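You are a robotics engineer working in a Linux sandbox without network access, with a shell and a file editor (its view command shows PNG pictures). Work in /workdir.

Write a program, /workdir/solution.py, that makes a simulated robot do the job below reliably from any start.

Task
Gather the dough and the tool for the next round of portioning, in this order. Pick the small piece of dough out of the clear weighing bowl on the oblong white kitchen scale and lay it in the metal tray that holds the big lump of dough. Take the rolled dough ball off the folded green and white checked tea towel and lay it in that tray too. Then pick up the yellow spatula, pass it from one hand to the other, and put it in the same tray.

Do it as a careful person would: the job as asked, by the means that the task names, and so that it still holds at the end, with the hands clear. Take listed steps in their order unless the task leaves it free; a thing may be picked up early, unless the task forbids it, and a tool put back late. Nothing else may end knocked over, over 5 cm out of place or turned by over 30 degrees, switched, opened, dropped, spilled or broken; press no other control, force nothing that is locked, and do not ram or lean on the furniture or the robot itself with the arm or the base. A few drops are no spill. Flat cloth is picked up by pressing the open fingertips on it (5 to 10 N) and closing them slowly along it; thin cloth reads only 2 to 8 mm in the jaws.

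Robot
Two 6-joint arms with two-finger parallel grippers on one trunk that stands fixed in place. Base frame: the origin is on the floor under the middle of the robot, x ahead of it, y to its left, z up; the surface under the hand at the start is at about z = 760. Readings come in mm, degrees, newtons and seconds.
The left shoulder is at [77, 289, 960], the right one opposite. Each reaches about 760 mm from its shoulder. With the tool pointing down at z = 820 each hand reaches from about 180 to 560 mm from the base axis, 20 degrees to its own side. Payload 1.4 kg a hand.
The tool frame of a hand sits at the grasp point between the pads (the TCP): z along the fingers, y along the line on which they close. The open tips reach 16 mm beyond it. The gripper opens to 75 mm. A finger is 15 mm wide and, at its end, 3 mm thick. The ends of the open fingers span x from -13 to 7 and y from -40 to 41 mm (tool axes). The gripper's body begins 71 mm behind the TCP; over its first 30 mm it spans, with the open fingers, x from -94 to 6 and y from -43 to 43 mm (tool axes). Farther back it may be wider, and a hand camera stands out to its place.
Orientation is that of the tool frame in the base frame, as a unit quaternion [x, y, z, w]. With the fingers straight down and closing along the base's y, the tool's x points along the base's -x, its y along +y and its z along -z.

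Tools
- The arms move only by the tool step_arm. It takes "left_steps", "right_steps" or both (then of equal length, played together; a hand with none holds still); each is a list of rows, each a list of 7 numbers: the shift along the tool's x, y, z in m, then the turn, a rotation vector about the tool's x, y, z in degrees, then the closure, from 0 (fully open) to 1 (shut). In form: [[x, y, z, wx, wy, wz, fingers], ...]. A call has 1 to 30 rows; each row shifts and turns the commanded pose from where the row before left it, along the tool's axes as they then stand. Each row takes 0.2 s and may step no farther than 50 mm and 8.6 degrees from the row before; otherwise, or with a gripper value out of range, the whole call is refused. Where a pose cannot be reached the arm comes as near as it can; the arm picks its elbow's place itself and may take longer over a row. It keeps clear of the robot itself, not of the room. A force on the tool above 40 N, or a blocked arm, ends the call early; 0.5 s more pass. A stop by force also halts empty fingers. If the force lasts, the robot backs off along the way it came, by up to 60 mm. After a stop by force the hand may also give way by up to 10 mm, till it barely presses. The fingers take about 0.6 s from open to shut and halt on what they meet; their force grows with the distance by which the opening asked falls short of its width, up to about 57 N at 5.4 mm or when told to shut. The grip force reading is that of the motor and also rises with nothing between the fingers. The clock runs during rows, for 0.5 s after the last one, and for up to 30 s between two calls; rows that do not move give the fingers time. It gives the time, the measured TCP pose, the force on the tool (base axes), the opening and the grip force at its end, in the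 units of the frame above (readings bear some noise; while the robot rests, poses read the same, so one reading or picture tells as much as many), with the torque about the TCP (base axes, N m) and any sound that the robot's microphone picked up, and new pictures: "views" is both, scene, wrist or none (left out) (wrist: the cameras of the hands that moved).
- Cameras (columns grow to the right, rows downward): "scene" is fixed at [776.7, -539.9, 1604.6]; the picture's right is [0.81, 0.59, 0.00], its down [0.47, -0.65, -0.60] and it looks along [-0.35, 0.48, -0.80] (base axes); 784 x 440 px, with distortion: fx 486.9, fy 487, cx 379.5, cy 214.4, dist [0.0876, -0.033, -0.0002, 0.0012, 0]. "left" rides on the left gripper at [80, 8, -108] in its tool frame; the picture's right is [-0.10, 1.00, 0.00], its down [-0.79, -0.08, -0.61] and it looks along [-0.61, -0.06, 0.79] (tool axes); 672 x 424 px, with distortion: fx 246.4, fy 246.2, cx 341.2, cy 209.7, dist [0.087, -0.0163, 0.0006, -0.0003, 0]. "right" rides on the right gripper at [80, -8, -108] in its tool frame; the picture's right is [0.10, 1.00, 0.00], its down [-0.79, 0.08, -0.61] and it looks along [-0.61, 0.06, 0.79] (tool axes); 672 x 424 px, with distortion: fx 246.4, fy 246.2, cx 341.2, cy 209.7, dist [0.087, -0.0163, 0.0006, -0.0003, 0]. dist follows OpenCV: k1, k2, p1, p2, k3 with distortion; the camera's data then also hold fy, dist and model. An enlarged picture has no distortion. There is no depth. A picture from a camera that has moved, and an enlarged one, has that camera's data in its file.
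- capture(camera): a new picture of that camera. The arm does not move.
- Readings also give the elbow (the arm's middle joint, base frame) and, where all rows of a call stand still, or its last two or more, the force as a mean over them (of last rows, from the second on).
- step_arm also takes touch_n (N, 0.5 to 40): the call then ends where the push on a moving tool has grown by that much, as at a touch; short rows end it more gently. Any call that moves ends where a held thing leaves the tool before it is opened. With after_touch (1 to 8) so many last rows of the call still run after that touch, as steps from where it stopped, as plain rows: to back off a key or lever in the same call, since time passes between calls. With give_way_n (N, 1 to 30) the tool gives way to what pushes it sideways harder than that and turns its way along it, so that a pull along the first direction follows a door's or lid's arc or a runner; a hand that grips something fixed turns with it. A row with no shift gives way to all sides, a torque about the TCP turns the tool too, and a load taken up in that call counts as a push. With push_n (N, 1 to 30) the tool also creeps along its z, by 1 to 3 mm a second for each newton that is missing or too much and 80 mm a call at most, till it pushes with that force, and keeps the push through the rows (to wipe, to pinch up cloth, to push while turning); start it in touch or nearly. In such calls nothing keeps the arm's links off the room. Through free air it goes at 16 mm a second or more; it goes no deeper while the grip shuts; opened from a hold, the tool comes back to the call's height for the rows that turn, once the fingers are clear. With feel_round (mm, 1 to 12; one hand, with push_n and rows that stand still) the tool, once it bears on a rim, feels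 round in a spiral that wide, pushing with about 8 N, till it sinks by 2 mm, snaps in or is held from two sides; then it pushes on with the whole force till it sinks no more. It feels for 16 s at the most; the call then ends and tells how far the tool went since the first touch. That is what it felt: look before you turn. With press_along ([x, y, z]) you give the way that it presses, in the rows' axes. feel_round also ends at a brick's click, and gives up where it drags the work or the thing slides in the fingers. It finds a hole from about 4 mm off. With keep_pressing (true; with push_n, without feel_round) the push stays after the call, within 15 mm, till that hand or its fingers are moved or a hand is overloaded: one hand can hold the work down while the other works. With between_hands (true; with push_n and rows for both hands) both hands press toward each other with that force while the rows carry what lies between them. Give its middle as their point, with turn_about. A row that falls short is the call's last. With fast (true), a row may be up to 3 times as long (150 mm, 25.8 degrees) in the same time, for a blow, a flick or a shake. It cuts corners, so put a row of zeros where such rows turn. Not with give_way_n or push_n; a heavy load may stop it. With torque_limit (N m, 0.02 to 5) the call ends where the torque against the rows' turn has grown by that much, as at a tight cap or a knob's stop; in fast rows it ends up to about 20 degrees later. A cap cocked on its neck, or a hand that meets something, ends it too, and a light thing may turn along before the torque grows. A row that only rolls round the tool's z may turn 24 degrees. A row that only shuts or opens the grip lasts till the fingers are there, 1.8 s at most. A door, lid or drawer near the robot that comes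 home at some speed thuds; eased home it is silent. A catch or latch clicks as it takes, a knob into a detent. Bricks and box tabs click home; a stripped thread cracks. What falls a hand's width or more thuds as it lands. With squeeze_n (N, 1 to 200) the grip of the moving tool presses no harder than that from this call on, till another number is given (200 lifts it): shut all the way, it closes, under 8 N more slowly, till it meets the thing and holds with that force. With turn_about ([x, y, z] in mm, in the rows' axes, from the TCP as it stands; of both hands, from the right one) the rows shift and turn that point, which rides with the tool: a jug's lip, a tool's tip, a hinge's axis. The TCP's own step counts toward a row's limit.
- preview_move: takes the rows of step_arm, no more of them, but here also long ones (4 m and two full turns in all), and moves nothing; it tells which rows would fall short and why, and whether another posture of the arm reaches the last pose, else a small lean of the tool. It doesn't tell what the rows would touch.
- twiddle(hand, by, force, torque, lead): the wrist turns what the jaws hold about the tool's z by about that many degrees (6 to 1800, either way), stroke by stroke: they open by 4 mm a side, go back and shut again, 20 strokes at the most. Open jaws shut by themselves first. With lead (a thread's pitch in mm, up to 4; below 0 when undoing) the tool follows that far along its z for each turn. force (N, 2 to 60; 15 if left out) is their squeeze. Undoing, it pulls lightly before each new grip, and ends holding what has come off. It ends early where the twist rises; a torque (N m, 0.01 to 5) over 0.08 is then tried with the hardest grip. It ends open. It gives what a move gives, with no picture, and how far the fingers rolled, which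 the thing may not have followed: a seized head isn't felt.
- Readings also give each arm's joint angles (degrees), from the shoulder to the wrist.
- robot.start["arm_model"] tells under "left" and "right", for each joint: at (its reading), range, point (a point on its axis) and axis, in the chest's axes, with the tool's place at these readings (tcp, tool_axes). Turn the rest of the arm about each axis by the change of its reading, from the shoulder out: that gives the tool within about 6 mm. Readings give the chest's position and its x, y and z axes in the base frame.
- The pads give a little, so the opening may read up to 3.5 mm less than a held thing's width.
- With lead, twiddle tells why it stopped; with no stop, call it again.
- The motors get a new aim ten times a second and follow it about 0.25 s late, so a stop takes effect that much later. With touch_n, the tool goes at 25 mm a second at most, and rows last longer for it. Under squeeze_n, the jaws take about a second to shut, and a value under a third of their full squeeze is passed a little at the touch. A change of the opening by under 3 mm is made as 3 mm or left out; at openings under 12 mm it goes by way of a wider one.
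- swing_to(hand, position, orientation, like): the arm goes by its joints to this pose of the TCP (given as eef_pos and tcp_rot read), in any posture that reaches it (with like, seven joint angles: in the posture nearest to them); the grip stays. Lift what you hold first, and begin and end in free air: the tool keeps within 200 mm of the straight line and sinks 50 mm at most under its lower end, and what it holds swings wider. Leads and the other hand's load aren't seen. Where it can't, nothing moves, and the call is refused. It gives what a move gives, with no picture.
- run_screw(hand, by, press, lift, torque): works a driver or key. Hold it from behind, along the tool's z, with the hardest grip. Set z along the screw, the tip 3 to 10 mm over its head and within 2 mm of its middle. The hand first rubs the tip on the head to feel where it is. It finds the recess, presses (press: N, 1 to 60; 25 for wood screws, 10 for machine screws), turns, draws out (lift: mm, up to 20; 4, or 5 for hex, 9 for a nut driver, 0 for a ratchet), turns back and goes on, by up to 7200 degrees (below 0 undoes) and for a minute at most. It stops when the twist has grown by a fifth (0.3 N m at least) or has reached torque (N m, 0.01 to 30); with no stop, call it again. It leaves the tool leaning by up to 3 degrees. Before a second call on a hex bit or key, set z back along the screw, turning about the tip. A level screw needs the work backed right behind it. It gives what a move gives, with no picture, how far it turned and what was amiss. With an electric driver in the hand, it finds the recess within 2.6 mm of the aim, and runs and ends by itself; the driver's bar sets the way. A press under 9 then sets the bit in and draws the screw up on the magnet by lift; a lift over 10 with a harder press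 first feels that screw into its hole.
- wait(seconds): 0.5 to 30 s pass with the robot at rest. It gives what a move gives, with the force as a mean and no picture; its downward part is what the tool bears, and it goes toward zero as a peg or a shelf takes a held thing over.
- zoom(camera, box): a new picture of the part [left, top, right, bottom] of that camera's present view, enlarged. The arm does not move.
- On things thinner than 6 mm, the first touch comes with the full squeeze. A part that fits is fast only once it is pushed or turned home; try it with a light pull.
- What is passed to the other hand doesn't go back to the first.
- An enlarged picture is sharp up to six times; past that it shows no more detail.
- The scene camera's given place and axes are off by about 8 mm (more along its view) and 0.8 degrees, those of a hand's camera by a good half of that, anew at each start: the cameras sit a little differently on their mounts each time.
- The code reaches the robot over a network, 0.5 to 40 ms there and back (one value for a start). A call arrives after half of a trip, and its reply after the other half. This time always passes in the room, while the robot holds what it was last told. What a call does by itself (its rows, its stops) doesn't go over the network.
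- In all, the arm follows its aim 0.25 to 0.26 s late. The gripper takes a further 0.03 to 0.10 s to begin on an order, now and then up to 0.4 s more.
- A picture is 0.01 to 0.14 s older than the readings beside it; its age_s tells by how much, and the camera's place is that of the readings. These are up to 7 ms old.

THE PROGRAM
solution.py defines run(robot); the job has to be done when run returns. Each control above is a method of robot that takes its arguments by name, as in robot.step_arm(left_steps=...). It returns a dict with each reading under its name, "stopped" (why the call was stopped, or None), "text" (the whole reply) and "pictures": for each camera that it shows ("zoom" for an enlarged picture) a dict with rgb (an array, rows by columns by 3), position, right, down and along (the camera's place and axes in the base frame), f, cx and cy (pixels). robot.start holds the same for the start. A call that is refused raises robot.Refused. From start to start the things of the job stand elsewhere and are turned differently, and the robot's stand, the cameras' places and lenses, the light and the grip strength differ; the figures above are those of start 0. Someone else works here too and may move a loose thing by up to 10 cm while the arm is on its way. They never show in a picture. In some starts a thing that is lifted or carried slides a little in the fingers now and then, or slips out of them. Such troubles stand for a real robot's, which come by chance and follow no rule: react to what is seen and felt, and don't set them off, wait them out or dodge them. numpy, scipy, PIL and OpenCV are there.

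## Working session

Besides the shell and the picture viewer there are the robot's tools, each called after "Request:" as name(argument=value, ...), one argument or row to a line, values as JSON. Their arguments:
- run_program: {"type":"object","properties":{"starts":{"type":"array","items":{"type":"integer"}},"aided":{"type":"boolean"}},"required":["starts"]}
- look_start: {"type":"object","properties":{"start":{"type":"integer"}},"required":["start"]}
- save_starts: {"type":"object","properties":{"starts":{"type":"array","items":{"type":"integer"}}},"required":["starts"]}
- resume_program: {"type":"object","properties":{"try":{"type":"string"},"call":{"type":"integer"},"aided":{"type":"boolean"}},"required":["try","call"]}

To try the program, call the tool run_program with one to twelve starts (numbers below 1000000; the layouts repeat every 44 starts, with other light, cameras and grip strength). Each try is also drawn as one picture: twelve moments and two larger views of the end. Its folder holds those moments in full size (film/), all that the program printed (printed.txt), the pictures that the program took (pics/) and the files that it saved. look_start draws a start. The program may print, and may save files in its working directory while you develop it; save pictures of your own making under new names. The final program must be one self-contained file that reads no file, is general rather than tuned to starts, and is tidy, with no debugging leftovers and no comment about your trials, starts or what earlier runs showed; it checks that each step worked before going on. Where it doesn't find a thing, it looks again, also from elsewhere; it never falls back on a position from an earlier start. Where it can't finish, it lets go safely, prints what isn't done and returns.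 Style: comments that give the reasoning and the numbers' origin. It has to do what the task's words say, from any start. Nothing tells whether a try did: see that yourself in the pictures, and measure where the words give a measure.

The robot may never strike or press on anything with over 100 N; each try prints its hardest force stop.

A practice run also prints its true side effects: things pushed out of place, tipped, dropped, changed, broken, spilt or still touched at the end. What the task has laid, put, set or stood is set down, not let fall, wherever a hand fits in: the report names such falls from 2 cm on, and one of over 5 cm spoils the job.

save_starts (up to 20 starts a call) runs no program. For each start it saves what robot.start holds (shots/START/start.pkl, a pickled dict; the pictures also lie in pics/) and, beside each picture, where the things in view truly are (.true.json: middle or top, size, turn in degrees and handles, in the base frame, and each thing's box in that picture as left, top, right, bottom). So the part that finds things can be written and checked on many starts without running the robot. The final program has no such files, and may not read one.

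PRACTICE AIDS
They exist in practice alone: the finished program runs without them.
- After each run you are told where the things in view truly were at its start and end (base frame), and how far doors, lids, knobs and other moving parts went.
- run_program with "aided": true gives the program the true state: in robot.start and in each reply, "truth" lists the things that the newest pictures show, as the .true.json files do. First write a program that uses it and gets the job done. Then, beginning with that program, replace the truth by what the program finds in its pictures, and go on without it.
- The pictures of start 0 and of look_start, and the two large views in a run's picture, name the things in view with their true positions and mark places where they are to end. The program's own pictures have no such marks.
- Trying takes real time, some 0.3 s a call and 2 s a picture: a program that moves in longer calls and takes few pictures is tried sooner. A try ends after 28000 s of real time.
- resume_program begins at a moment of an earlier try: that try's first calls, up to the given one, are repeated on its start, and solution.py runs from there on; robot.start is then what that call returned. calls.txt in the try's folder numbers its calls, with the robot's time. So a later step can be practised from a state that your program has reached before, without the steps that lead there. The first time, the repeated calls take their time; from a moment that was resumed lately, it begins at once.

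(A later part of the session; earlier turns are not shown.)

```bash
cd /workdir; cat src/f_move.py src/g_plan.py
```

```text
# ---------------------------------------------------------------- moving

def dead_band(q):
    """By how many degrees friction keeps each joint behind its aim: up to 10 mm at the tips.

    Fitted to moves in free air, less 15 %, so that a joint rather stops short than overshoots.
    """
    return 0.85 * ([0.18, 0.17, 0.5, 0.2, 0.3, 0.27]
                   + abs(gravity_torques(q)) * [0, 0.07, 0.01, 0.13, 0, 0])


def between(hand, start, end, t):
    """The joints at the shares t of the way between two postures.

    The TCP goes round the arm's base, out and up at even rates, so it never sags on the way.
    """
    ends = forward_kinematics(hand, np.array([start, end]))[0] - arm_base(hand)
    polar = np.column_stack([atan2(ends[:, 1], ends[:, 0]), np.hypot(*ends.T[:2]), ends[:, 2]])
    azimuth, out, up = (polar[0] + np.outer(t, polar[1] - polar[0])).T
    places = arm_base(hand) + np.column_stack([out * cos(azimuth), out * sin(azimuth), up])
    rots = forward_kinematics(hand, start + np.outer(t, end - start))[1]
    return inverse_kinematics(hand, (places, rots)).clip(LOWEST - 3, HIGHEST + 3)


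class Arm:
    """One arm, moved by true poses."""

    def __init__(self, robot, calibration, hand):
        self.robot, self.calibration, self.hand = robot, calibration, hand
        self.joints, self.opening = joints_read(robot.start, hand), OPEN
        self.closure = 0.0
        self.lead = np.zeros(6)        # where each joint's aim is in its dead band, -1 to 1
        self.load = None               # points of what it holds, in the tool frame

    @property
    def pose(self):
        return self.calibration.true_pose(self.hand, self.joints)

    def spare(self, pose):
        return spare_travel(self.calibration.joints_for(self.hand, pose))

    def shifted(self, pose, shift):
        """The pose shifted, and tilted away from the arm's base as far as the reach requires."""
        x, y, _ = pose[0] - arm_base(self.hand)
        rots = turn(unit(np.array([y, -x, 0])), np.arange(0.0, 30)) @ pose[1]
        spare = self.spare((pose[0] + shift, rots))
        return pose[0] + shift, rots[np.minimum(spare, 0).argmax()]

    def play(self, steps, **options):
        """Play steps, then a still row, so that the arm has settled when it is read or looks."""
        rows = [[*map(float, step), self.closure] for step in (*steps, np.zeros(6))]
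        for first in range(0, len(rows), 30):
            reply = self.robot.step_arm(**{self.hand + "_steps": rows[first:first + 30]}, **options)
            self.joints = joints_read(reply, self.hand)
            self.opening = reply[self.hand + "_gripper_width"]
            if reply["stopped"]:
                raise Trouble(f"the {self.hand} arm was stopped: {reply['stopped']}")
            if any("out of reach" in key for key in reply):
                return False
        return True

    def steps_to(self, end, count):
        """Steps that ease the joints to end, the same without the leads, and the last lead.

        A joint that turns round only moves once its aim has crossed the dead band, so the aim
        jumps across. The steps start from the reading, so no error is carried on for long.
        """
        t = np.linspace(0, 1, count + 1)
        path = between(self.hand, self.joints, end, t * t * (3 - 2 * t))
        path[0], leads = self.joints, [self.lead]
        for change, band in zip(np.diff(path, axis=0), dead_band(path[1:])):
            leads.append((leads[-1] + 20 * change / band).clip(-1, 1))

        def steps(joints):
            places, rots = forward_kinematics(self.hand, joints)
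            shifts, turns = chained(undone((places[:-1], rots[:-1])), (places[1:], rots[1:]))
            return np.hstack([shifts / 1000, Rotation.from_matrix(turns).as_rotvec(degrees=True)])

        return steps(path + leads * dead_band(path)), steps(path), leads[-1]

    def go(self, pose, pace=40.0):
        """Ease to a pose at up to pace mm a row."""
        def within(steps, shift, angle):
            return (np.linalg.norm(steps.reshape(-1, 2, 3), axis=2) < [shift / 1000, angle]).all()

        end = self.calibration.joints_for(self.hand, pose)
        for _ in range(3):             # a row that falls short ends the call: go on from there
            for count in range(2, 90):
                steps, net, lead = self.steps_to(end, count)
                if within(steps, 49, 8.5) and within(net, pace, 2 + pace / 6):
                    break
            self.lead = lead
            if self.play(steps):
                return
        if self.miss(pose) > 10:
            raise Trouble(f"the {self.hand} arm can't reach {pose[0].round()}")

    def miss(self, pose):
        return np.linalg.norm(self.pose[0] - pose[0])

    def settle(self, pose, within=2.0):
        """Creep to a pose. Friction lets the arm stop some mm off, so try up to three times."""
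        for _ in range(3):
            self.go(pose, pace=8)
            if not within < self.miss(pose) < 10:
                break
        if self.miss(pose) > 7:
            raise Trouble(f"the {self.hand} hand is held up {self.miss(pose):.0f} mm short")

    def set_fingers(self, opening, **options):
        """Open or close to a width, and return the width at which the fingers stop."""
        self.closure = float(1 - min(opening, OPEN) / OPEN)
        self.play(np.zeros((3, 6)), **options)
        return self.opening

    def open(self, opening=OPEN):
        self.load = None
        self.set_fingers(opening)


# ---------------------------------------------------------------- keeping clear

HAND = np.vstack(hand_parts(0.0))
SPREAD = np.zeros_like(HAND)           # how each point moves for a mm of opening
SPREAD[:2 * len(finger(0, 1)), 1] = np.repeat([0.5, -0.5], len(finger(0, 1)))
# The room that each point needs: the tips come close to the surface, while 2 degrees of doubt
# and the rims' own few mm make it a centimetre for the body.
NEEDS = np.interp(np.linalg.norm(HAND - TIP * Z, axis=1), [8, 30, 70], [2.5, 5.0, 11.0])


class Tray:
    """A tray's lie, and where there is dough in it (on a grid that moves with the tray)."""
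    CELLS = np.column_stack(combinations(*[np.arange(-128.0, 129, 2)] * 2, [0.0]))

    def __init__(self, lie, views):
        self.lie, self.filled = lie, np.zeros(len(self.CELLS), bool)
        self.take_stock(views)

    def cells(self):
        return placed(level_pose(self.lie, TRAY_FLOOR + DOUGH_MIDDLE), self.CELLS)

    def take_stock(self, views):
        """Dough hides the floor behind it, so it counts where most views agree on it."""
        shown = np.array([view.shows(self.cells()) for view in views])
        dough = np.array([view.sample(view.dough, self.cells()) for view in views]) * shown
        self.filled = np.where(shown.any(0), dough.sum(0) > 0.6 * shown.sum(0), self.filled)

    def stocked(self, point):
        """Whether there was dough at a point when stock was last taken."""
        return (np.linalg.norm((self.cells()[self.filled] - point)[:, :2], axis=1) < 6).any()

    def holds(self, points):
        return TRAY.share(*own_plane(self.lie, points)) < 0.97


class Room:
    """A map of how high things stand. The hands come from above, so nothing else is needed."""
    CORNER, CELL, SHAPE = np.array([-100.0, -900.0]), 2.0, (560, 900)
    REACHES = (0, 2, 4, 6, 10, 14, 18)         # the distances at which gap() feels sideways

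    def __init__(self):
        self.trays, self.bowl, self.checks = [], None, np.zeros((0, 3))
        self.redraw()

    def index(self, points):
        x, y = np.moveaxis(np.rint((points[..., :2] - self.CORNER) / self.CELL).astype(int), -1, 0)
        return x.clip(0, self.SHAPE[0] - 1) * self.SHAPE[1] + y.clip(0, self.SHAPE[1] - 1)

    def widened(self, heights, reach):
        disc = cv2.getStructuringElement(cv2.MORPH_ELLIPSE, (2 * int(reach / self.CELL) + 1,) * 2)
        return cv2.dilate(heights.reshape(self.SHAPE), disc).ravel()

    def redraw(self):
        grid = self.CORNER + self.CELL * np.column_stack(combinations(*map(np.arange, self.SHAPE)))
        heights = np.full(len(grid), TABLE, np.float32)

        def stand(where, level):
            np.maximum(heights, np.where(where, level, 0), out=heights)

        def near(points, reach):
            marked = np.zeros(len(grid), np.uint8)
            marked[self.index(points)] = 1
            return self.widened(marked, reach) > 0

        stand((grid[:, 0] < BEAM_FRONT + 4) & (abs(grid[:, 1]) < BEAM_END + 4), BEAM_TOP)
        stand(near(self.checks, 30), TOWEL)
        for tray in self.trays:
            share = TRAY.share(*own_plane(tray.lie, grid))
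            stand(share < 1.04, np.where(share < 0.89, TRAY_FLOOR, TRAY.level))
            stand(near(tray.cells()[tray.filled], 4), TRAY_FLOOR + 40)
        if self.bowl is not None:
            # The bowl's floor is flat to 0.55 of the rim and curves up from there. The scale
            # lies crosswise under it, and its keys stand out on one side or the other.
            x, y = own_plane(self.bowl, grid)
            share = BOWL.share(x, y)
            wall = ((share - 0.55) / 0.45).clip(0, 1) ** 2.5 * (BOWL.level - BOWL_FLOOR)
            stand(share < 1.05, BOWL_FLOOR + wall)
            stand((abs(x) < 82) & (abs(y) < 140), SCALE)
        self.heights = [self.widened(heights, reach) for reach in self.REACHES]
        self.spaces = self.CELL * ndimage.distance_transform_edt(
            heights.reshape(self.SHAPE) <= TRAY_FLOOR).ravel()

    def level(self, points):
        return self.heights[0][self.index(points)]

    def space(self, points):
        """How far the bare table or tray floor extends round points."""
        return self.spaces[self.index(points)]

    def gap(self, points):
        """The points' distance from the things; below 0, how deep they are in them."""
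        index, z = self.index(points), points[..., 2].astype(np.float32)
        gap = z - self.heights[0][index]
        for reach, heights in zip(self.REACHES[1:], self.heights[1:]):
            gap = np.minimum(gap, np.hypot(np.float32(reach), (z - heights[index]).clip(0)))
        return gap

    def crowding(self, poses, opening):
        """By how much the hand at each pose lacks the room that it needs."""
        points = HAND + np.multiply.outer(opening, SPREAD)
        return (NEEDS - self.gap(placed(poses, points))).max(-1).clip(0)


def cheapest(costs, surcharge):
    """The index and value of the least cost + surcharge(indices); the latter is slow and >= 0."""
    order = np.argsort(costs)[:np.isfinite(costs).sum()]
    best = (None, np.inf)
    for first in range(0, len(order), 200):
        batch = order[first:first + 200]
        if costs[batch[0]] >= best[1]:
            break
        totals = costs[batch] + surcharge(batch)
        if totals.min() < best[1]:
            best = (batch[totals.argmin()], totals.min())
    return best


def picked(poses, index):
    return poses[0][index], poses[1][index]


def strain(arm, poses, least=0.0):
    """A cost for poses: none in mid range, some near a joint's limit, endless beyond."""
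    spare = arm.spare(poses)
    return np.where(spare < least, np.inf, (1 - spare / 15).clip(0) * 1.5)


def steepness(axes):
    """By how many degrees axes are off the level."""
    return np.degrees(np.arcsin(abs(axes[..., 2]).clip(0, 1)))


def travel(arm, room, goal):
    """Go to a pose: up as far as needed, across, and down. A load is carried low and slowly."""
    points = np.vstack([HAND + arm.opening * SPREAD] + [arm.load] * (arm.load is not None))
    start, ways = arm.pose, []
    for level in np.arange(min(start[0][2], goal[0][2]), TABLE + 290, 15):
        ends = [arm.shifted(pose, max(level - pose[0][2], 0) * Z) for pose in (start, goal)]
        joints = between(arm.hand, *(arm.calibration.joints_for(arm.hand, end) for end in ends),
                         np.linspace(0, 1, 40))
        gap = room.gap(placed(arm.calibration.true_pose(arm.hand, joints), points)).min()
        ways.append((gap, ends))
        if gap >= 18:
            break
    up, over = max(ways, key=lambda way: way[0], default=(0, (start, goal)))[1]
    pace = 45 if arm.load is None else 30
    if up[0][2] > start[0][2] + 1:
        arm.go(up, pace / 2)
    arm.go(over, pace)
    if over[0][2] > goal[0][2] + 1:
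        arm.go(goal, pace / 2)


# ---------------------------------------------------------------- planning grips and places
# Costs are in mm of missing room, or what is judged to be as bad as that.

def plan_look(arm, own_view, points, level, tilts, lean=0.0, roll=0.0):
    """The pose at a level from which a hand's camera sees points best: many, near, from above.

    The hand stays on this side of the points, since tall packets stand behind the things.
    """
    farthest = np.median(np.linalg.norm((points - arm_base(arm.hand))[:, :2], axis=1))
    azimuth, out, tilt = combinations(np.arange(-75, 76, 5), np.arange(200, max(farthest, 260), 20),
                                      tilts)
    places = arm_base(arm.hand) * [1, 1, 0] + np.column_stack(
        [out * cos(azimuth), out * sin(azimuth), level + 0 * out])
    poses = places, pointing(arm.hand, places, tilt, lean, roll)
    cameras = chained(poses, arm.calibration.mounted(arm.hand))
    away = points - cameras[0][:, None]
    shown = own_view.shows(placed(own_view.pose, away @ cameras[1]))
    worth = (shown * -away[..., 2] / (away ** 2).sum(-1)).sum(1)
    allowed = (arm.spare(poses) > 3) & ((places[:, 0] > 240) | (abs(places[:, 1]) > 480))
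    return picked(poses, np.where(allowed, worth, -1).argmax())


PAD = np.array([-1.0, 0.0, 9.0])       # where dough sits best: its middle 7 mm in from the tips
PAD_CORNER = np.array([4.0, 0.0, 13.5])        # and the farthest out that it still holds


def plan_dough_grip(arm, room, middle, radius, focus):
    """The best pose and opening for taking a bit of dough, as (cost, pose, opening).

    Far out the fingers have to tilt to reach, and then the palm comes near the bowl's rim.
    """
    tilt, lean, roll, shallow = combinations(
        np.arange(-36, 67, 3), np.arange(-40, 41, 5), np.arange(-110, 111, 10), [0, 0.35, 0.7, 1])
    rots = pointing(arm.hand, middle, tilt, lean, roll)
    poses = middle - rotated(rots, PAD + np.outer(shallow, PAD_CORNER - PAD)), rots
    closing = rots[:, :, 1]
    # Lengthwise or askew, a piece needs more opening and may twist out. Leave 7 mm a side.
    extra = 2 * (np.hypot(radius, closing @ focus) - radius)
    opening = 2 * radius + extra + 14
    costs = (strain(arm, poses) + 0.02 * (90 - steepness(rots[:, :, 2])) + 0.004 * abs(roll)
             + 0.08 * steepness(closing) + 0.3 * extra + 6 * shallow ** 2)
    costs[steepness(closing) > 30] = np.inf
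    best, cost = cheapest(costs, lambda i: room.crowding(picked(poses, i), opening[i]))
    return (cost, None, None) if best is None else (cost, picked(poses, best), opening[best])


def plan_dough_place(arm, room, tray, held_at, keep_free):
    """The best pose for laying down dough, held at a point of the tool, as (cost, pose)."""
    spots = placed(level_pose(tray.lie, TRAY_FLOOR + DOUGH_MIDDLE + 3.5), np.column_stack(
        combinations(*[np.arange(-100.0, 101, 10)] * 2, [0.0])))
    space = room.space(spots)
    if keep_free is not None:
        space = np.minimum(space, np.linalg.norm(spots[:, None] - keep_free, axis=2).min(1))
    which, tilt, roll = combinations(np.flatnonzero(space > 16), np.arange(0, 61, 5),
                                     np.arange(-60, 61, 30))
    if not len(which):
        return np.inf, None
    rots = pointing(arm.hand, spots[which], tilt, 0.0, roll)
    poses = spots[which] - rots @ held_at, rots
    costs = (strain(arm, poses) + 0.03 * tilt + 0.1 * steepness(rots[:, :, 1])
             + 0.2 * (40 - space[which]).clip(0) + 0.003 * np.linalg.norm(
                 poses[0] - arm.pose[0], axis=1))
    best, cost = cheapest(costs, lambda i: room.crowding(picked(poses, i), 38.0))
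    return cost, None if best is None else picked(poses, best)


# The handle is free from -16 to 64. One hand takes it by the blade, which is about the centre
# of mass, the other by the ring. Both close on its sides, one from each face of the spatula.
BY_BLADE, BY_RING = 0.0, 48.0
HANDLE_OPENING, STANDOFF = 36.0, 55.0
TIP_MIDDLE = np.array([1.0, 0.0, TIP])
OVER = turn(X, 180.0)


def backed(poses, distance):
    return poses[0] - distance * poses[1][..., 2], poses[1]


def handle_grips(along, yaw, tilt, lean, depth):
    """Tool poses in the spatula's frame: from above, with the tips depth past the handle's middle."""
    rots = turn(X, lean) @ turn(Z, yaw) @ turn(Y, tilt) @ DOWN
    # A tip is 10 mm wide; tilted or leant, its lowest corner is what counts.
    rise = 5 * abs(sin(tilt)) + 9 * abs(sin(lean)) - depth
    return np.column_stack([along + 0 * rise, 0 * rise, rise]) - rots @ TIP_MIDDLE, rots


def plan_spatula_grip(arm, room, lying, along, yaw):
    """The best grip for taking the spatula up, as (cost, tool pose in the spatula's frame)."""
    tilt, lean = combinations(np.arange(-30, 51, 5), np.arange(-15, 16, 5))
    grips = handle_grips(along, yaw + 0 * tilt, tilt, lean, 3.5)
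    poses = chained(lying, grips)
    costs = strain(arm, poses) + 0.05 * abs(tilt) + 0.4 * abs(lean)
    # The tips are meant to touch, so judge the room from a little higher.
    best, cost = cheapest(costs, lambda i: room.crowding(
        (poses[0][i] + 3 * Z, poses[1][i]), HANDLE_OPENING))
    return cost, None if best is None else picked(grips, best)


def spatula_beds(room, tray):
    """The poses in which the spatula fits on the tray's bare floor, and their costs."""
    x, y, yaw = combinations(*[np.arange(-104.0, 105, 13)] * 2, np.arange(0, 360, 15))
    beds = chained(level_pose(tray.lie, TRAY_FLOOR + 3.5),
                   (np.column_stack([x, y, 0 * x]), turn(Z, yaw)))
    outline = placed(beds, SPATULA[SPATULA[:, 2] < -3])
    inside = tray.holds(outline.reshape(-1, 3)).reshape(outline.shape[:2])
    space = (inside * room.space(outline)).min(1)
    return picked(beds, space > 3), 0.3 * (20 - space[space > 3]).clip(0)


def plan_spatula_place(arm, room, beds, grip):
    """The best pose of the hand for laying the spatula down, as (cost, pose).

    Held from below, it is laid face down. Far out the hand has to lean, and sets the blade
    down on an edge, which leaves it 10 mm to tip at the most.
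    """
    if not len(beds[1]):
        return np.inf, None
    which, roll = combinations(np.arange(len(beds[1])), np.arange(-30, 31, 10))
    lying = chained(picked(beds[0], which), (np.zeros(3), turn(X, roll + 180 * (grip[1][2, 2] > 0))))
    tips = np.column_stack(combinations([-4, 6.5], [-13, 13], [TIP]))
    blade = np.column_stack(combinations([-50], [-20, 20], [-2.5, 2.5]))
    lowest = placed(lying, np.vstack([placed(grip, tips), blade]))[..., 2].min(1)
    poses = chained((lying[0] + np.outer(TRAY_FLOOR + 3 - lowest, Z), lying[1]), grip)
    costs = strain(arm, poses) + beds[1][which] + 0.12 * abs(roll)
    best, cost = cheapest(costs, lambda i: room.crowding(picked(poses, i), 20.0))
    return cost, None if best is None else picked(poses, best)


def taking_grips(giving):
    """Grips from the other face, by the handle's other end, as (cost, grip).

    The tips go 5 mm past the handle, and have to stay 15 mm from the giving fingers.
    """
    def fingers(grip):
        return placed(grip, np.vstack([finger(12, 1), finger(12, -1)]))

    by_ring = placed(giving, TIP_MIDDLE[None])[0, 0] < (BY_BLADE + BY_RING) / 2
    face = np.zeros(3), OVER if giving[1][2, 2] < 0 else np.eye(3)
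    for yaw, tilt in itertools.product([0, 180], range(-20, 41, 10)):
        grip = chained(face, picked(handle_grips(
            BY_RING if by_ring else BY_BLADE, *np.array([[yaw], [tilt], [0]]), 8.5), 0))
        if cdist(fingers(grip), fingers(giving)).min() > 15:
            # The camera sees 90 mm of the spatula on its own side of the fingers, 170 mm beyond.
            yield 0.04 * abs(tilt) + 1.0 * (by_ring and grip[1][0, 0] < 0), grip


def plan_meeting(giver, taker, room, giving, taking):
    """Where the hands meet, face to face in front of the robot: (cost, the spatula's pose)."""
    x, y, z, swing, dip, spin = combinations(
        np.arange(300, 501, 50), np.arange(-120, 121, 60), [100, 135, 170],
        *[np.arange(-40, 41, 20)] * 2, np.arange(0, 360, 30))
    rots = turn(Z, swing) @ turn(X, dip - 90 * SIDE[giver.hand]) @ turn(Z, spin)
    meetings = np.column_stack([x, y, TABLE + z]), rots @ OVER if giving[1][2, 2] > 0 else rots
    costs = 0.02 * (z - 100) + 0.01 * (abs(swing) + abs(dip)) + 0.005 * (abs(y) + abs(x - 350))
    stops = [(arm, backed(grip, back)) for arm, grip in ((giver, giving), (taker, taking))
             for back in (0, STANDOFF)]
    for arm, grip in stops:
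        left = np.isfinite(costs)
        if left.any():
            costs[left] += strain(arm, chained(picked(meetings, left), grip), least=4)

    def crowding(i):                   # with 25 mm to spare below, since the hands swing in
        lower = meetings[0][i] - 25 * Z, meetings[1][i]
        return (10 - room.gap(placed(lower, SPATULA)).min(1)).clip(0) + sum(
            room.crowding(chained(lower, grip), OPEN) for _, grip in stops)

    best, cost = cheapest(costs, crowding)
    return cost, None if best is None else picked(meetings, best)


def plan_pass(room, beds, givings):
    """The best of some (cost, giver, taker, giving grip), with all that follows from it.

    Returns the giver, its grip, the taker's grip and the spatula's pose where they meet.
    """
    options = [(cost + more, giver, taker, giving, taking) for cost, giver, taker, giving in givings
               if giving is not None for more, taking in taking_grips(giving)]
    least, best = np.inf, None
    for cost, giver, taker, giving, taking in sorted(options, key=lambda option: option[0]):
        if cost + 2 < least:           # no meeting is free, so don't hunt for gains under 2
            cost += plan_spatula_place(taker, room, beds, taking)[0]
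        if cost + 2 < least:
            more, meeting = plan_meeting(giver, taker, room, giving, taking)
            if cost + more < least:
                least, best = cost + more, (giver, giving, taking, meeting)
    if least > 30:
        raise Trouble("the hands can't both pass the spatula on and reach the tray with it")
    return best
```

```bash
cd /workdir; cat src/h_bench.py
```

```text
# ---------------------------------------------------------------- getting to know the table

# Level, tilts, lean and roll of the looks that calibrate a hand. They differ in every wrist joint,
# and keep the tips 60 mm above the bowl, the tallest thing within reach.
STANCES = [(TABLE + 210, (0, 10), 0, 0), (TABLE + 180, (20, 30), 15, 45),
           (TABLE + 180, (10, 20, 30), -15, -45), (TABLE + 240, (20, 30, 40), 0, 0),
           (TABLE + 180, (0, 10, 20), 0, 80), (TABLE + 180, (0, 10, 20), 0, -80)]


class Bench:
    """The arms, the cameras and what is known about the table."""

    def __init__(self, robot):
        self.calibration = Calibration(robot.start)
        self.arms = {hand: Arm(robot, self.calibration, hand) for hand in SIDE}
        self.eyes = Eyes(robot, self.calibration, self.arms)
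        self.room, self.tray = Room(), None
        self.first = {name: self.eyes.take(name, picture)
                      for name, picture in robot.start["pictures"].items()}
        self.views = []                # those of the survey

    def other(self, arm):
        return self.arms[OTHER[arm.hand]]

    @staticmethod
    def parking(arm):
        """Out to the side and up: clear of the other arm's way and of the scene camera's view."""
        place = arm_base(arm.hand) + [163, 163 * SIDE[arm.hand], 60]
        return place, pointing(arm.hand, place)

    def parked(self, arm):
        return arm.miss(self.parking(arm)) < 40

    def park(self, *arms):
        for arm in arms:
            if not self.parked(arm):
                travel(arm, self.room, self.parking(arm))
                if arm.load is None and arm.closure:
                    arm.open()

    def move(self, arm, pose):
        self.park(self.other(arm))
        travel(arm, self.room, pose)

    def withdraw(self):
        """After a mishap, draw the empty hands out of whatever they are near."""
        for arm in self.arms.values():
            if arm.load is None and not self.parked(arm):
                arm.open(max(arm.opening, HANDLE_OPENING))
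                arm.go(backed(arm.pose, 25), pace=10)
                self.park(arm)

    def overview(self):
        self.park(*self.arms.values())
        return self.eyes.look("scene")

    def look_at(self, arm, place, radius):
        """A view from above of a place, and as far as possible of a circle round it."""
        points = place + np.vstack([radius * CIRCLE, 30 * CIRCLE, 15 * CIRCLE])
        self.move(arm, plan_look(arm, self.first[arm.hand], points, TABLE + 165, range(0, 51, 10)))
        return self.eyes.look(arm.hand)

    def look_round(self, near=None):
        """Views from one place after another, for as long as they are asked for."""
        yield self.overview()
        sweep = [(arm, arm_base(arm.hand) * [1, 1, 0] + [out * cos(a), out * sin(a), TABLE])
                 for arm in self.arms.values() for out in (330, 560) for a in (-60, -20, 20, 60)]
        if near is not None:
            sweep.sort(key=lambda stop: np.linalg.norm(stop[1] - near))
            sweep = [(sweep[0][0], near)] + sweep[:5]
        for arm, place in sweep:
            yield self.look_at(arm, place, 130)

    def calibrate(self):
        """Let each hand look at the landmarks until its errors are known."""
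        self.park(*self.arms.values())
        self.views.append(self.eyes.take("scene"))
        self.eyes.learn(self.views[0])
        if len(self.calibration.marks) < 5:
            raise Trouble("the scene camera shows neither the towel nor the dough balls")
        for hand, arm in self.arms.items():
            views, fresh = [], [self.first[hand]]
            for stance in STANCES:
                self.move(arm, plan_look(arm, self.first[hand], self.calibration.marks, *stance))
                fresh.append(self.eyes.take(hand))
                if not views and len(fresh) < 4:
                    continue
                if not views:
                    self.eyes.find_fingertips(fresh)
                for view in sorted(fresh, key=lambda v: -sum(spot.whole for spot in v.spots)):
                    self.eyes.learn(view)
                views, fresh = views + fresh, []
                if sum(len(view.paired) >= 5 for view in views) >= 3:
                    break
            if self.calibration.doubt(hand) > 2.5:
                raise Trouble(f"the {hand} hand's camera recognises nothing on the table")
            self.views += views
        self.eyes.refreshed(self.views)

    def search(self, what, find):
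        """What find(views) makes of the survey's views, with more of them if it needs more."""
        more = self.look_round()
        while (found := find(self.views)) is None:
            self.views.append(next(more, None))
            if self.views[-1] is None:
                raise Trouble(f"{what} is nowhere to be seen")
        return found

    def survey(self):
        self.calibrate()
        self.tray = self.search("the tray with the lump of dough", find_work_tray)
        self.room.trays = [self.tray]
        marks, kinds = self.calibration.marks, np.array(self.calibration.kinds)
        balls = marks[(kinds == "dough") & (marks[:, 2] < TOWEL + 5) & ~self.tray.holds(marks)]
        if len(balls) > 3:
            self.room.trays += filter(None, [find_tray(self.views, np.median(balls, 0))])
        self.room.checks = marks[kinds == "check"]
        self.room.redraw()

    def loose_dough(self, view):
        """The bits of dough in a view that are no part of a tray's stock, as (blob, middle)."""
        for blob in view.spots:
            if blob.kind != "dough":
                continue
            middle, bowl = blob.at(BOWL_FLOOR + DOUGH_MIDDLE), self.room.bowl
            if bowl is None or BOWL.share(*own_plane(bowl, middle)) > 0.8:
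                middle = blob.at((TOWEL if on_towel(blob) else TRAY_FLOOR) + DOUGH_MIDDLE)
            # A ball's radius is 13 mm, a piece's 11 to 16 by the side from which it is seen.
            if 8 < blob.size(middle[2]) < 23 and not any(
                    tray.stocked(middle) for tray in self.room.trays):
                yield blob, middle

    def bowl_round(self, view, place):
        """The lie of the bowl round a bit of dough, if its rim shows and stands clear of the trays."""
        lie, score = BOWL.fit([view], place, 85)
        clear = all(TRAY.share(*own_plane(tray.lie, lie)) > 1.3 for tray in self.room.trays)
        return lie if score > 0.3 and clear else None

    def find_bowl(self, views):
        """The bowl's lie, and the place of the piece of dough in it."""
        for view in views:
            for blob, middle in self.loose_dough(view):
                place = blob.at(BOWL_FLOOR + DOUGH_MIDDLE)
                if (steepness(unit(place - view.pose[0])) > 20 and not on_towel(blob)
                        and not any(tray.holds(middle) for tray in self.room.trays)
                        and (lie := self.bowl_round(view, place)) is not None):
                    return lie, place
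        return None

    def find_ball(self, views):
        return next((middle for view in views for blob, middle in self.loose_dough(view)
                     if on_towel(blob)), None)

    def tray_has_moved(self, views):
        """Check the work tray's lie, and follow it if its rim shows clearly better elsewhere."""
        stayed = TRAY.fit(views, self.tray.lie, 4)[1]
        lie, score = TRAY.fit(views, self.tray.lie, 110)
        if score < max(0.35, 1.5 * stayed):
            return False
        # The tray is square, so its yaw is only found to within a quarter turn.
        self.tray.lie = np.r_[lie[:2], self.tray.lie[2] + (lie[2] - self.tray.lie[2] + 45) % 90 - 45]
        self.room.redraw()
        return True


def find_tray(views, inside):
    """The tray round a point. A true rim scores over 0.5, chance edges under 0.4."""
    for view in views:
        lie, score = TRAY.fit([view], inside, 125)
        if score > 0.42:
            return Tray(lie, views)
    return None


def find_work_tray(views):
    """The tray round the lump, the only dough that covers a disc of 20 mm radius in all views."""
    x, y = np.meshgrid(np.arange(50.0, 900, 3), np.arange(-800.0, 800, 3))
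    points = np.stack([x, y, 0 * x + TRAY_FLOOR + 15], -1)
    shown = np.array([view.shows(points) for view in views])
    dough = np.array([view.sample(ndimage.binary_closing(view.dough, iterations=2), points)
                      for view in views]) * shown
    radii = 3 * ndimage.distance_transform_edt((dough.sum(0) > 0.75 * shown.sum(0))
                                               & (shown.sum(0) >= 2))
    return find_tray(views, points[radii == radii.max()][0]) if radii.max() > 20 else None
```

```bash
cd /workdir; cat src/i_job.py; cat dev/wrap.py dev/build.py dev/show.py
```

```text
# ---------------------------------------------------------------- the steps of the job

ATTEMPTS = 8


class Thing:
    """Something to be laid in the work tray. Subclasses say how it is seen, gripped and laid."""

    def __init__(self, bench, name):
        self.bench, self.room, self.name = bench, bench.room, name
        self.arm = None                # the arm that last gripped it
        self.lost = False

    @property
    def held(self):
        return self.arm is not None and self.arm.load is not None

    def deliver(self):
        """Do the step, and after a mishap take it up again from wherever the thing now is."""
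        for _ in range(ATTEMPTS):
            try:
                if self.held:
                    self.check_grip()
                else:
                    self.pick_up()
                self.lay_down()
                return
            except Trouble as trouble:
                print(f"{self.name}: {trouble}")
                self.bench.withdraw()
        raise Trouble(f"{self.name} didn't get into the tray in {ATTEMPTS} attempts")

    def check_grip(self):
        if not self.follow_grip():
            self.note_release()
            self.arm.load, self.lost = None, True
            raise Trouble(f"it isn't in the {self.arm.hand} hand any more")

    def find(self):
        """Look where it was, and then from elsewhere."""
        for view in self.bench.look_round(self.place):
            if self.spot(view, anywhere=True):
                self.lost = False
                return
        raise Trouble("it is nowhere to be seen")

    def approach(self, arm, aim, opening):
        """Come down to the pose aim() in stages, with a new look at the thing from each."""
        first = self.place
        self.bench.move(arm, arm.shifted(aim(), 70 * Z))
        arm.open(opening)
        for height in (28, 10):
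            self.spot(self.bench.eyes.look(arm.hand))
            if np.linalg.norm(self.place - first) > 20:
                raise Trouble("it has been moved")
            if np.linalg.norm((arm.pose[0] - aim()[0])[:2]) > 4 and height < 20:
                arm.go(arm.shifted(aim(), 24 * Z), pace=8)     # get over it before coming down
            arm.go(arm.shifted(aim(), height * Z), pace=8)
        arm.settle(aim())

    def set_down(self, plan):
        """Carry it over the tray, see that the tray is still there, and lower it by plan()."""
        bench, arm = self.bench, self.arm
        for _ in range(3):
            cost, pose = plan()
            if cost > 25:
                raise Trouble("there is no free place within reach in the tray")
            bench.move(arm, arm.shifted(pose, 40 * Z))
            if not bench.tray_has_moved([bench.eyes.look("scene")]):
                break
        self.check_grip()
        pose = plan()[1]
        arm.go(arm.shifted(pose, 10 * Z), pace=10)
        arm.settle(pose, within=3)
        self.let_go()

    def let_go(self):
        """Open just enough, and draw the fingers out along themselves before they rise."""
        self.note_release()
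        self.arm.open(self.arm.opening + 14)
        self.arm.go(backed(self.arm.pose, 25), pace=10)
        self.arm.go(self.arm.shifted(self.arm.pose, 45 * Z), pace=20)
        self.arm.open()


class Dough(Thing):
    """A piece or a ball of dough."""

    def __init__(self, bench, name, place):
        super().__init__(bench, name)
        self.place, self.mark = place, None
        self.radius, self.focus = 13.0, np.zeros(3)
        # Dough yields under 1 N, the least squeeze there is, so it is gripped by width instead.
        self.dent = 4.5
        self.rivals = []               # other dough that it must not be mistaken for
        self.keep_free = None          # points of the tray that are kept for something else
        self.held_at = None

    def spot(self, view, anywhere=False):
        """Take in a view of it, if it shows near where it was."""
        calibration = self.bench.calibration
        found = [(np.linalg.norm(middle - self.place), blob, middle)
                 for blob, middle in self.bench.loose_dough(view)
                 if all(blob.miss(rival.place) > 15 for rival in self.rivals)]
        distance, blob, middle = min(found, key=lambda f: f[0], default=(np.inf, None, None))
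        if distance > (300 if anywhere else 130):
            return False
        if view.camera == "scene" or not blob.whole:   # good only for a rough place
            if blob.miss(self.place) > 20:
                self.place = middle
            return True
        if self.mark is not None and blob not in view.paired.values():
            calibration.sight(view, {self.mark: blob})
        if blob not in view.paired.values():
            self.unmark()
            calibration.sight(view, {calibration.add_mark(blob, middle[2], 2.5): blob})
        self.mark = next(mark for mark, spot in view.paired.items() if spot is blob)
        self.place = calibration.marks[self.mark].copy()
        return True

    def unmark(self):
        if self.mark is not None:
            self.bench.calibration.forget(self.mark)
        self.mark = None

    def plans(self):
        """For each arm that can do the whole step: its cost, the arm, the grip and the opening."""
        for arm in self.bench.arms.values():
            cost, pose, opening = plan_dough_grip(arm, self.room, self.place, self.radius, self.focus)
            if pose is not None:
                cost += plan_dough_place(arm, self.room, self.bench.tray, PAD, self.keep_free)[0]
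                yield cost, arm, pose, opening

    def best_plan(self):
        cost, *plan = min(self.plans(), key=lambda plan: plan[0], default=[np.inf])
        if cost > 45:
            raise Trouble("no hand can get at it")
        return plan

    def inspect(self, arm):
        """Look at it from above, for its place and shape, and for the bowl's if it is in there."""
        view = self.bench.look_at(arm, self.place, 100)
        if not self.spot(view):
            return False
        if self.mark in view.paired:
            self.radius, self.focus = view.paired[self.mark].spheroid(self.place[2])
        if self.place[2] > SCALE + 5 and (lie := self.bench.bowl_round(view, self.place)) is not None:
            self.room.bowl = lie
            self.room.redraw()
        return True

    def chord(self, direction):
        """Its thickness through the middle."""
        along = (direction @ self.focus) ** 2 / (self.radius ** 2 + self.focus @ self.focus)
        return 2 * self.radius / np.sqrt(1 - along)

    def pick_up(self):
        if self.lost:
            self.find()
        if not self.inspect(self.best_plan()[0]):
            self.lost = True
            raise Trouble("it isn't where it was")
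        arm, pose, opening = self.best_plan()
        offset = pose[0] - self.place
        self.approach(arm, lambda: (self.place + offset, pose[1]), opening)
        self.held_at = (self.place - arm.pose[0]) @ arm.pose[1] * [1, 0, 1]
        self.unmark()
        arm.set_fingers(self.chord(pose[1][:, 1]) - self.dent)
        self.dent = min(self.dent + 1.5, 8)    # should it be needed again, then a little firmer
        self.arm, arm.load = arm, self.held_at + block(*[(-14, 14)] * 3)
        arm.go(arm.shifted(arm.pose, 30 * Z), pace=10)
        self.check_grip()

    def follow_grip(self):
        """Whether the hand's camera shows it between the fingertips; notes where it has slid to."""
        view = self.bench.eyes.take(self.arm.hand)
        view.pose = self.bench.calibration.mounted(self.arm.hand)
        for blob in view.spots:
            origin, ray = view.pose[0], view.pose[1] @ blob.ray
            distance = (self.held_at - origin) @ ray
            if blob.kind == "dough" and blob.miss(self.held_at) < 12 and 9 < blob.radius * distance < 18:
                self.held_at = (origin + distance * ray) * [1, 0, 1]
        return view.sample(view.dough, self.held_at + 5 * CIRCLE).mean() > 0.6

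    def note_release(self):
        self.place = placed(self.arm.pose, self.held_at[None])[0]
        self.place[2] = self.room.level(self.place) + DOUGH_MIDDLE

    def lay_down(self):
        bench, arm = self.bench, self.arm
        self.set_down(lambda: plan_dough_place(arm, self.room, bench.tray, self.held_at,
                                               self.keep_free))
        if not self.spot(bench.eyes.look(arm.hand)):
            self.find()
        if not bench.tray.holds(self.place):
            raise Trouble("it isn't in the tray")
        bench.tray.filled |= np.linalg.norm(bench.tray.cells() - self.place, axis=1) < 17
        self.room.redraw()


class Spatula(Thing):
    """The spatula, which goes from one hand to the other on its way."""
    SQUEEZE = 35.0                     # it is hard, and must not swing when held off its middle
    WIDTHS = (6, 16)                   # the handle's 11.6 mm, less the pads' give
    # The doubt in its pose when it lies, when it may lean on something, and when it is held.
    LYING, LEANING, HELD = (1, 1, 10, 15, 15, 2.5), (8, 8, 20, 30, 30, 12), (4, 8, 4, 7, 5, 6)

    def __init__(self, bench, pose):
        super().__init__(bench, "the spatula")
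        self.lying, self.grip, self.passed = pose, None, False

    @property
    def pose(self):
        return chained(self.arm.pose, undone(self.grip)) if self.held else self.lying

    @property
    def place(self):
        return self.pose[0]

    def fitted(self, views, guess, play):
        """Its pose near a guess, or None if the views don't bear that out."""
        outlines = []
        for view in views:
            origin, rot = chained(undone(guess), view.pose)
            outlines.append((view, yellow_outline(view, lambda r: off_spatula(origin, r @ rot.T) < 30)))
        if sum(len(rays) for _, rays in outlines) < 60:
            return None
        pose, share = fit_spatula(outlines, guess, np.array(play))
        return pose if share > 0.7 else None

    def spot(self, view, anywhere=False):
        pose = None if anywhere else self.fitted([view], self.lying, self.LYING)
        pose = pose or find_spatula(view) or find_spatula(view, play=self.LEANING)
        self.lying = pose or self.lying
        return pose is not None

    def givings(self, givers):
        """The ways of taking it up, as (cost, arm, the other arm, grip); by the blade is better."""
        return [(cost + 0.025 * along, arm, self.bench.other(arm), grip)
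                for arm in givers for along in (BY_BLADE, BY_RING) for yaw in (0, 180)
                for cost, grip in [plan_spatula_grip(arm, self.room, self.lying, along, yaw)]]

    def best_plan(self):
        """The arm that is to take it up, and its grip. Once passed, it stays with the taker."""
        beds = spatula_beds(self.room, self.bench.tray)
        if not self.passed:
            return plan_pass(self.room, beds, self.givings(self.bench.arms.values()))[:2]
        cost, grip = min([(cost + plan_spatula_place(arm, self.room, beds, grip)[0], grip)
                          for cost, arm, _, grip in self.givings([self.arm]) if grip],
                         key=lambda plan: plan[0], default=(np.inf, None))
        if cost > 30:
            raise Trouble(f"it is out of the {self.arm.hand} hand's reach")
        return self.arm, grip

    def bed(self):
        """The points of the tray that it will need, if things stay as they are."""
        beds = spatula_beds(self.room, self.bench.tray)
        giver, _, taking, _ = plan_pass(self.room, beds, self.givings(self.bench.arms.values()))
        pose = plan_spatula_place(self.bench.other(giver), self.room, beds, taking)[1]
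        return placed(chained(pose, undone(taking)), SPATULA)

    def hold(self, arm, grip):
        self.arm, self.grip, arm.load = arm, grip, placed(undone(grip), SPATULA)

    def clamps(self, arm):
        """Shut the fingers, or keep them shut, and tell whether they stop on the handle."""
        return self.WIDTHS[0] < arm.set_fingers(0, squeeze_n=self.SQUEEZE) < self.WIDTHS[1]

    def follow_grip(self):
        """Whether it is still in the fingers; notes how it now sits there."""
        if not self.clamps(self.arm):
            return False
        pose = self.fitted([self.bench.eyes.take(self.arm.hand)], self.pose, self.HELD)
        if pose is not None:
            self.hold(self.arm, chained(undone(pose), self.arm.pose))
        return True

    def note_release(self):
        self.lying = chained(self.arm.pose, undone(self.grip))

    def pick_up(self):
        self.find()
        arm, grip = self.best_plan()
        # The tips are aimed 2 mm into the table, which the soft arm turns into a light touch.
        self.approach(arm, lambda: chained(self.lying, (grip[0] - 2 * Z, grip[1])), HANDLE_OPENING)
        if not self.clamps(arm):
            raise Trouble(f"the {arm.hand} fingers missed the handle")
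        self.hold(arm, grip)
        # An end that lies under the beam has 20 mm of headroom, so it is drawn out low.
        points = placed(self.lying, SPATULA)
        under = BEAM_FRONT + 12 - points[abs(points[:, 1]) < BEAM_END + 12, 0].min(initial=1e3)
        if under > 0:
            arm.go(arm.shifted(arm.pose, 8 * Z), pace=8)
            arm.go(arm.shifted(arm.pose, under * X), pace=10)
        arm.go(arm.shifted(arm.pose, 35 * Z), pace=10)
        self.check_grip()

    def hand_over(self):
        bench, giver, taker = self.bench, self.arm, self.bench.other(self.arm)
        _, _, taking, meeting = plan_pass(self.room, spatula_beds(self.room, bench.tray),
                                          [(0.0, giver, taker, self.grip)])
        bench.move(giver, chained(meeting, self.grip))
        self.check_grip()
        taker.open(HANDLE_OPENING)
        travel(taker, self.room, chained(self.pose, backed(taking, STANDOFF)))
        # Only the taker's own camera tells where the handle is from that hand's point of view.
        pose = self.pose
        for distance in (28, 16):
            pose = self.fitted([bench.eyes.take(taker.hand)], pose, self.HELD)
            if pose is None:
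                raise Trouble(f"the {taker.hand} hand doesn't see it")
            taker.settle(chained(pose, backed(taking, distance)), within=3)
        taker.settle(chained(pose, taking))
        if not self.clamps(taker):
            raise Trouble(f"the {taker.hand} fingers missed the handle")
        giver.open(HANDLE_OPENING)
        self.hold(taker, chained(undone(pose), taker.pose))
        self.passed = True
        giver.go(backed(giver.pose, STANDOFF), pace=15)
        bench.park(giver)
        self.check_grip()

    def lay_down(self):
        bench = self.bench
        if not self.passed:
            self.hand_over()
        self.set_down(lambda: plan_spatula_place(
            self.arm, self.room, spatula_beds(self.room, bench.tray), self.grip))
        self.find()
        if not bench.tray.holds(placed(self.lying, SPATULA)).all():
            raise Trouble("it isn't wholly in the tray")


def run(robot):
    bench, things = Bench(robot), []
    undone_steps = ["the piece of dough", "the dough ball", "the spatula"]
    try:
        bench.survey()
        bench.room.bowl, place = bench.search("the bowl with the piece of dough", bench.find_bowl)
        bench.room.redraw()
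        piece = Dough(bench, "the piece of dough", place)
        ball = Dough(bench, "the dough ball", bench.search("the ball", bench.find_ball))
        spatula = Spatula(bench, bench.search("the spatula", lambda views: next(
            filter(None, map(find_spatula, views)), None)))
        piece.rivals, ball.rivals = [ball], [piece]
        piece.keep_free = ball.keep_free = spatula.bed()
        things = [piece, ball, spatula]
        for thing in things:
            thing.deliver()
            undone_steps.pop(0)
        bench.park(*bench.arms.values())
    except (Trouble, robot.Refused) as trouble:
        print(f"Stopped: {trouble}. Not in the tray: {', '.join(undone_steps)}.")


# ======== development only: logging and recording ========
import pickle as _pk, time as _tm, traceback as _tb, functools as _ft
np.set_printoptions(precision=1, suppress=True, linewidth=200)
_LOG = open("log.txt", "w")
_N = [0]
_TRUTH = {}
_REC = []
def _log(*a):
    print(f"[{_N[0]}]", *a, file=_LOG, flush=True)
def _note(r):
    for t in r.get("truth") or []:
        if "centre" not in t: continue
        c = np.array(t["centre"], float); n = t["name"]
        if n in ("dough piece", "dough ball"):
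            _TRUTH.setdefault("dough", {})[tuple(c.round())] = _N[0]
        else:
            _TRUTH[n] = t
class _Robot:
    def __init__(s, robot):
        s._r, s.start, s.Refused = robot, robot.start, robot.Refused
        _note(robot.start); _REC.append(("start", {}, robot.start))
    def __getattr__(s, name):
        f = getattr(s._r, name)
        def call(**k):
            r = f(**k); _N[0] += 1; _note(r); _REC.append((name, k, r))
            if name == "step_arm":
                h = "left" if "left_steps" in k else "right"
                _log("   step", h[0], len(k[h + "_steps"]), "rows ->", np.array(r[h + "_eef_pos"]), "F", np.array(r[h + "_force"]), "w", r[h + "_gripper_width"], "gf", r[h + "_grasp_force"],
                     r["stopped"] or "", *[f"{q}: {v}" for q, v in r.items() if "reach" in q or "sound" in q or "short" in q or "heard" in q])
            elif name == "capture":
                _log("   capture", k["camera"])
            return r
        return call
def _near(p):
    d = _TRUTH.get("dough")
    if not d: return ""
    last = max(d.values()); c = np.array([k for k, v in d.items() if v == last])
    return "err %s" % (p - c[np.linalg.norm(c - p, axis=1).argmin()])
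def _sp(pose):
    t = _TRUTH.get("spatula")
    s = "%s yaw %.1f x.z %.2f y.z %.2f" % (pose[0], atan2(-pose[1][1, 0], -pose[1][0, 0]), pose[1][2, 0], pose[1][2, 1])
    return s + (" err %s true yaw %s" % (pose[0] - t["centre"], t.get("yaw")) if t else "")
def _wrap(owner, name, after):
    f = getattr(owner, name) if not isinstance(owner, dict) else owner[name]
    @_ft.wraps(f)
    def g(*a, **k):
        t = _tm.process_time(); r = f(*a, **k)
        try: _log(name, after(r, *a, **k), "(%.1fs)" % (_tm.process_time() - t))
        except Exception as e: _log(name, "log error", repr(e))
        return r
    if isinstance(owner, dict): owner[name] = g
    else: setattr(owner, name, g)
def _desc(arm, pose):
    return "" if pose is None else "%s %s tilt %.0f q %s" % (arm.hand, pose[0], 90 - steepness(pose[1][:, 2]), arm.calibration.joints_for(arm.hand, pose).round())
_G = globals()
_wrap(Eyes, "learn", lambda r, s, v: (v.camera, len(v.spots), len(v.paired), len(s.calibration.marks), [round(float(s.calibration.doubt(h)), 2) for h in SIDE]))
_wrap(Eyes, "look", lambda v, s, c: (c, len(v.spots), len(v.paired)))
_wrap(Rim, "fit", lambda r, s, v, i, reach: "%s %s reach %s -> %s %.2f" % ("tray" if s is TRAY else "bowl", v[0].camera, reach, r[0], r[1]))
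_wrap(Dough, "spot", lambda r, s, v, **k: "%s %s %s mark %s used %s %s %s" % (s.name, v.camera, r, s.mark, s.mark in v.paired, s.place, _near(s.place)) + (" size %.1f slim %.2f" % (v.paired[s.mark].size(s.place[2]), v.paired[s.mark].slimness) if s.mark in v.paired else ""))
_wrap(Spatula, "spot", lambda r, s, v, **k: "%s %s %s" % (v.camera, r, _sp(s.lying)))
_wrap(Spatula, "fitted", lambda r, s, v, g, p: "%s " % v[0].camera + ("None" if r is None else "%s change %s %s" % (_sp(r), chained(undone(g), r)[0], Rotation.from_matrix(g[1].T @ r[1]).as_rotvec(degrees=True))))
_wrap(Arm, "settle", lambda r, s, p, **k: "%s miss %s rot %s" % (s.hand, s.pose[0] - p[0], Rotation.from_matrix(s.pose[1] @ p[1].T).as_rotvec(degrees=True)))
_wrap(Arm, "go", lambda r, s, p, *a, **k: "      miss %s" % (s.pose[0] - p[0]))
_wrap(Dough, "follow_grip", lambda r, s: "%s %s" % (r, s.held_at))
_wrap(Spatula, "follow_grip", lambda r, s: "%s grip %s %s" % (r, s.grip[0], s.grip[1][:, 2] * 57))
_wrap(_G, "travel", lambda r, arm, room, goal: "%s miss %s" % (_desc(arm, goal), arm.pose[0] - goal[0]))
_wrap(_G, "plan_dough_grip", lambda r, arm, room, m, ra, ax: "%.1f %s radius %.1f focus %s" % (r[0], _desc(arm, r[1]), ra, ax) + (" crowd %.1f open %.0f" % (room.crowding(r[1], r[2]), r[2]) if r[1] else ""))
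_wrap(_G, "plan_dough_place", lambda r, arm, room, t, h, k: "%.1f %s held %s" % (r[0], _desc(arm, r[1]), h))
_wrap(_G, "plan_pass", lambda r, *a: "%s give %s take %s meet %s" % (r[0].hand, r[1][0], r[2][0], r[3][0]))
_wrap(Thing, "deliver", lambda r, s: s.name + " done")
_wrap(Bench, "withdraw", lambda r, s: "")
_run = run
def run(robot):
    try:
        _run(_Robot(robot))
    except Exception:
        print(_tb.format_exc()[-900:]); _log(_tb.format_exc())
    _log("cpu", _tm.process_time())
    _pk.dump(_REC, open("rec.pkl", "wb"))
import glob,sys
txt=''.join(open(f).read() for f in sorted(glob.glob('/workdir/src/*.py')))
open('/workdir/dev/core.py','w').write(txt)
if len(sys.argv)>1:
    open('/workdir/solution.py','w').write(txt+(open('/workdir/dev/wrap.py').read() if sys.argv[1]=='dev' else ''))
import sys,re
# show.py run from to [all] : compact log
run=sys.argv[1]; a,b=int(sys.argv[2]),int(sys.argv[3]); full=len(sys.argv)>4
for l in open(f'/workdir/runs/{run}/log.txt'):
    m=re.match(r'\[(\d+)\] (.*)',l)
    if not m: print(l.rstrip()); continue
    n,t=int(m.group(1)),m.group(2)
    if not a<=n<=b: continue
    t=re.sub(r' \(0\.\ds\)$','',t); t=re.sub(r'\s+',' ',t).strip().replace('[ ','[').replace('the piece of dough','piece').replace('the dough ball','ball')
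    if t.startswith('capture') or (not full and (t.startswith(('go miss','look','learn')) or (t.startswith('step') and re.search(r'gf [-\d.]+$',t)))): continue
    print(n,t[:210])
```

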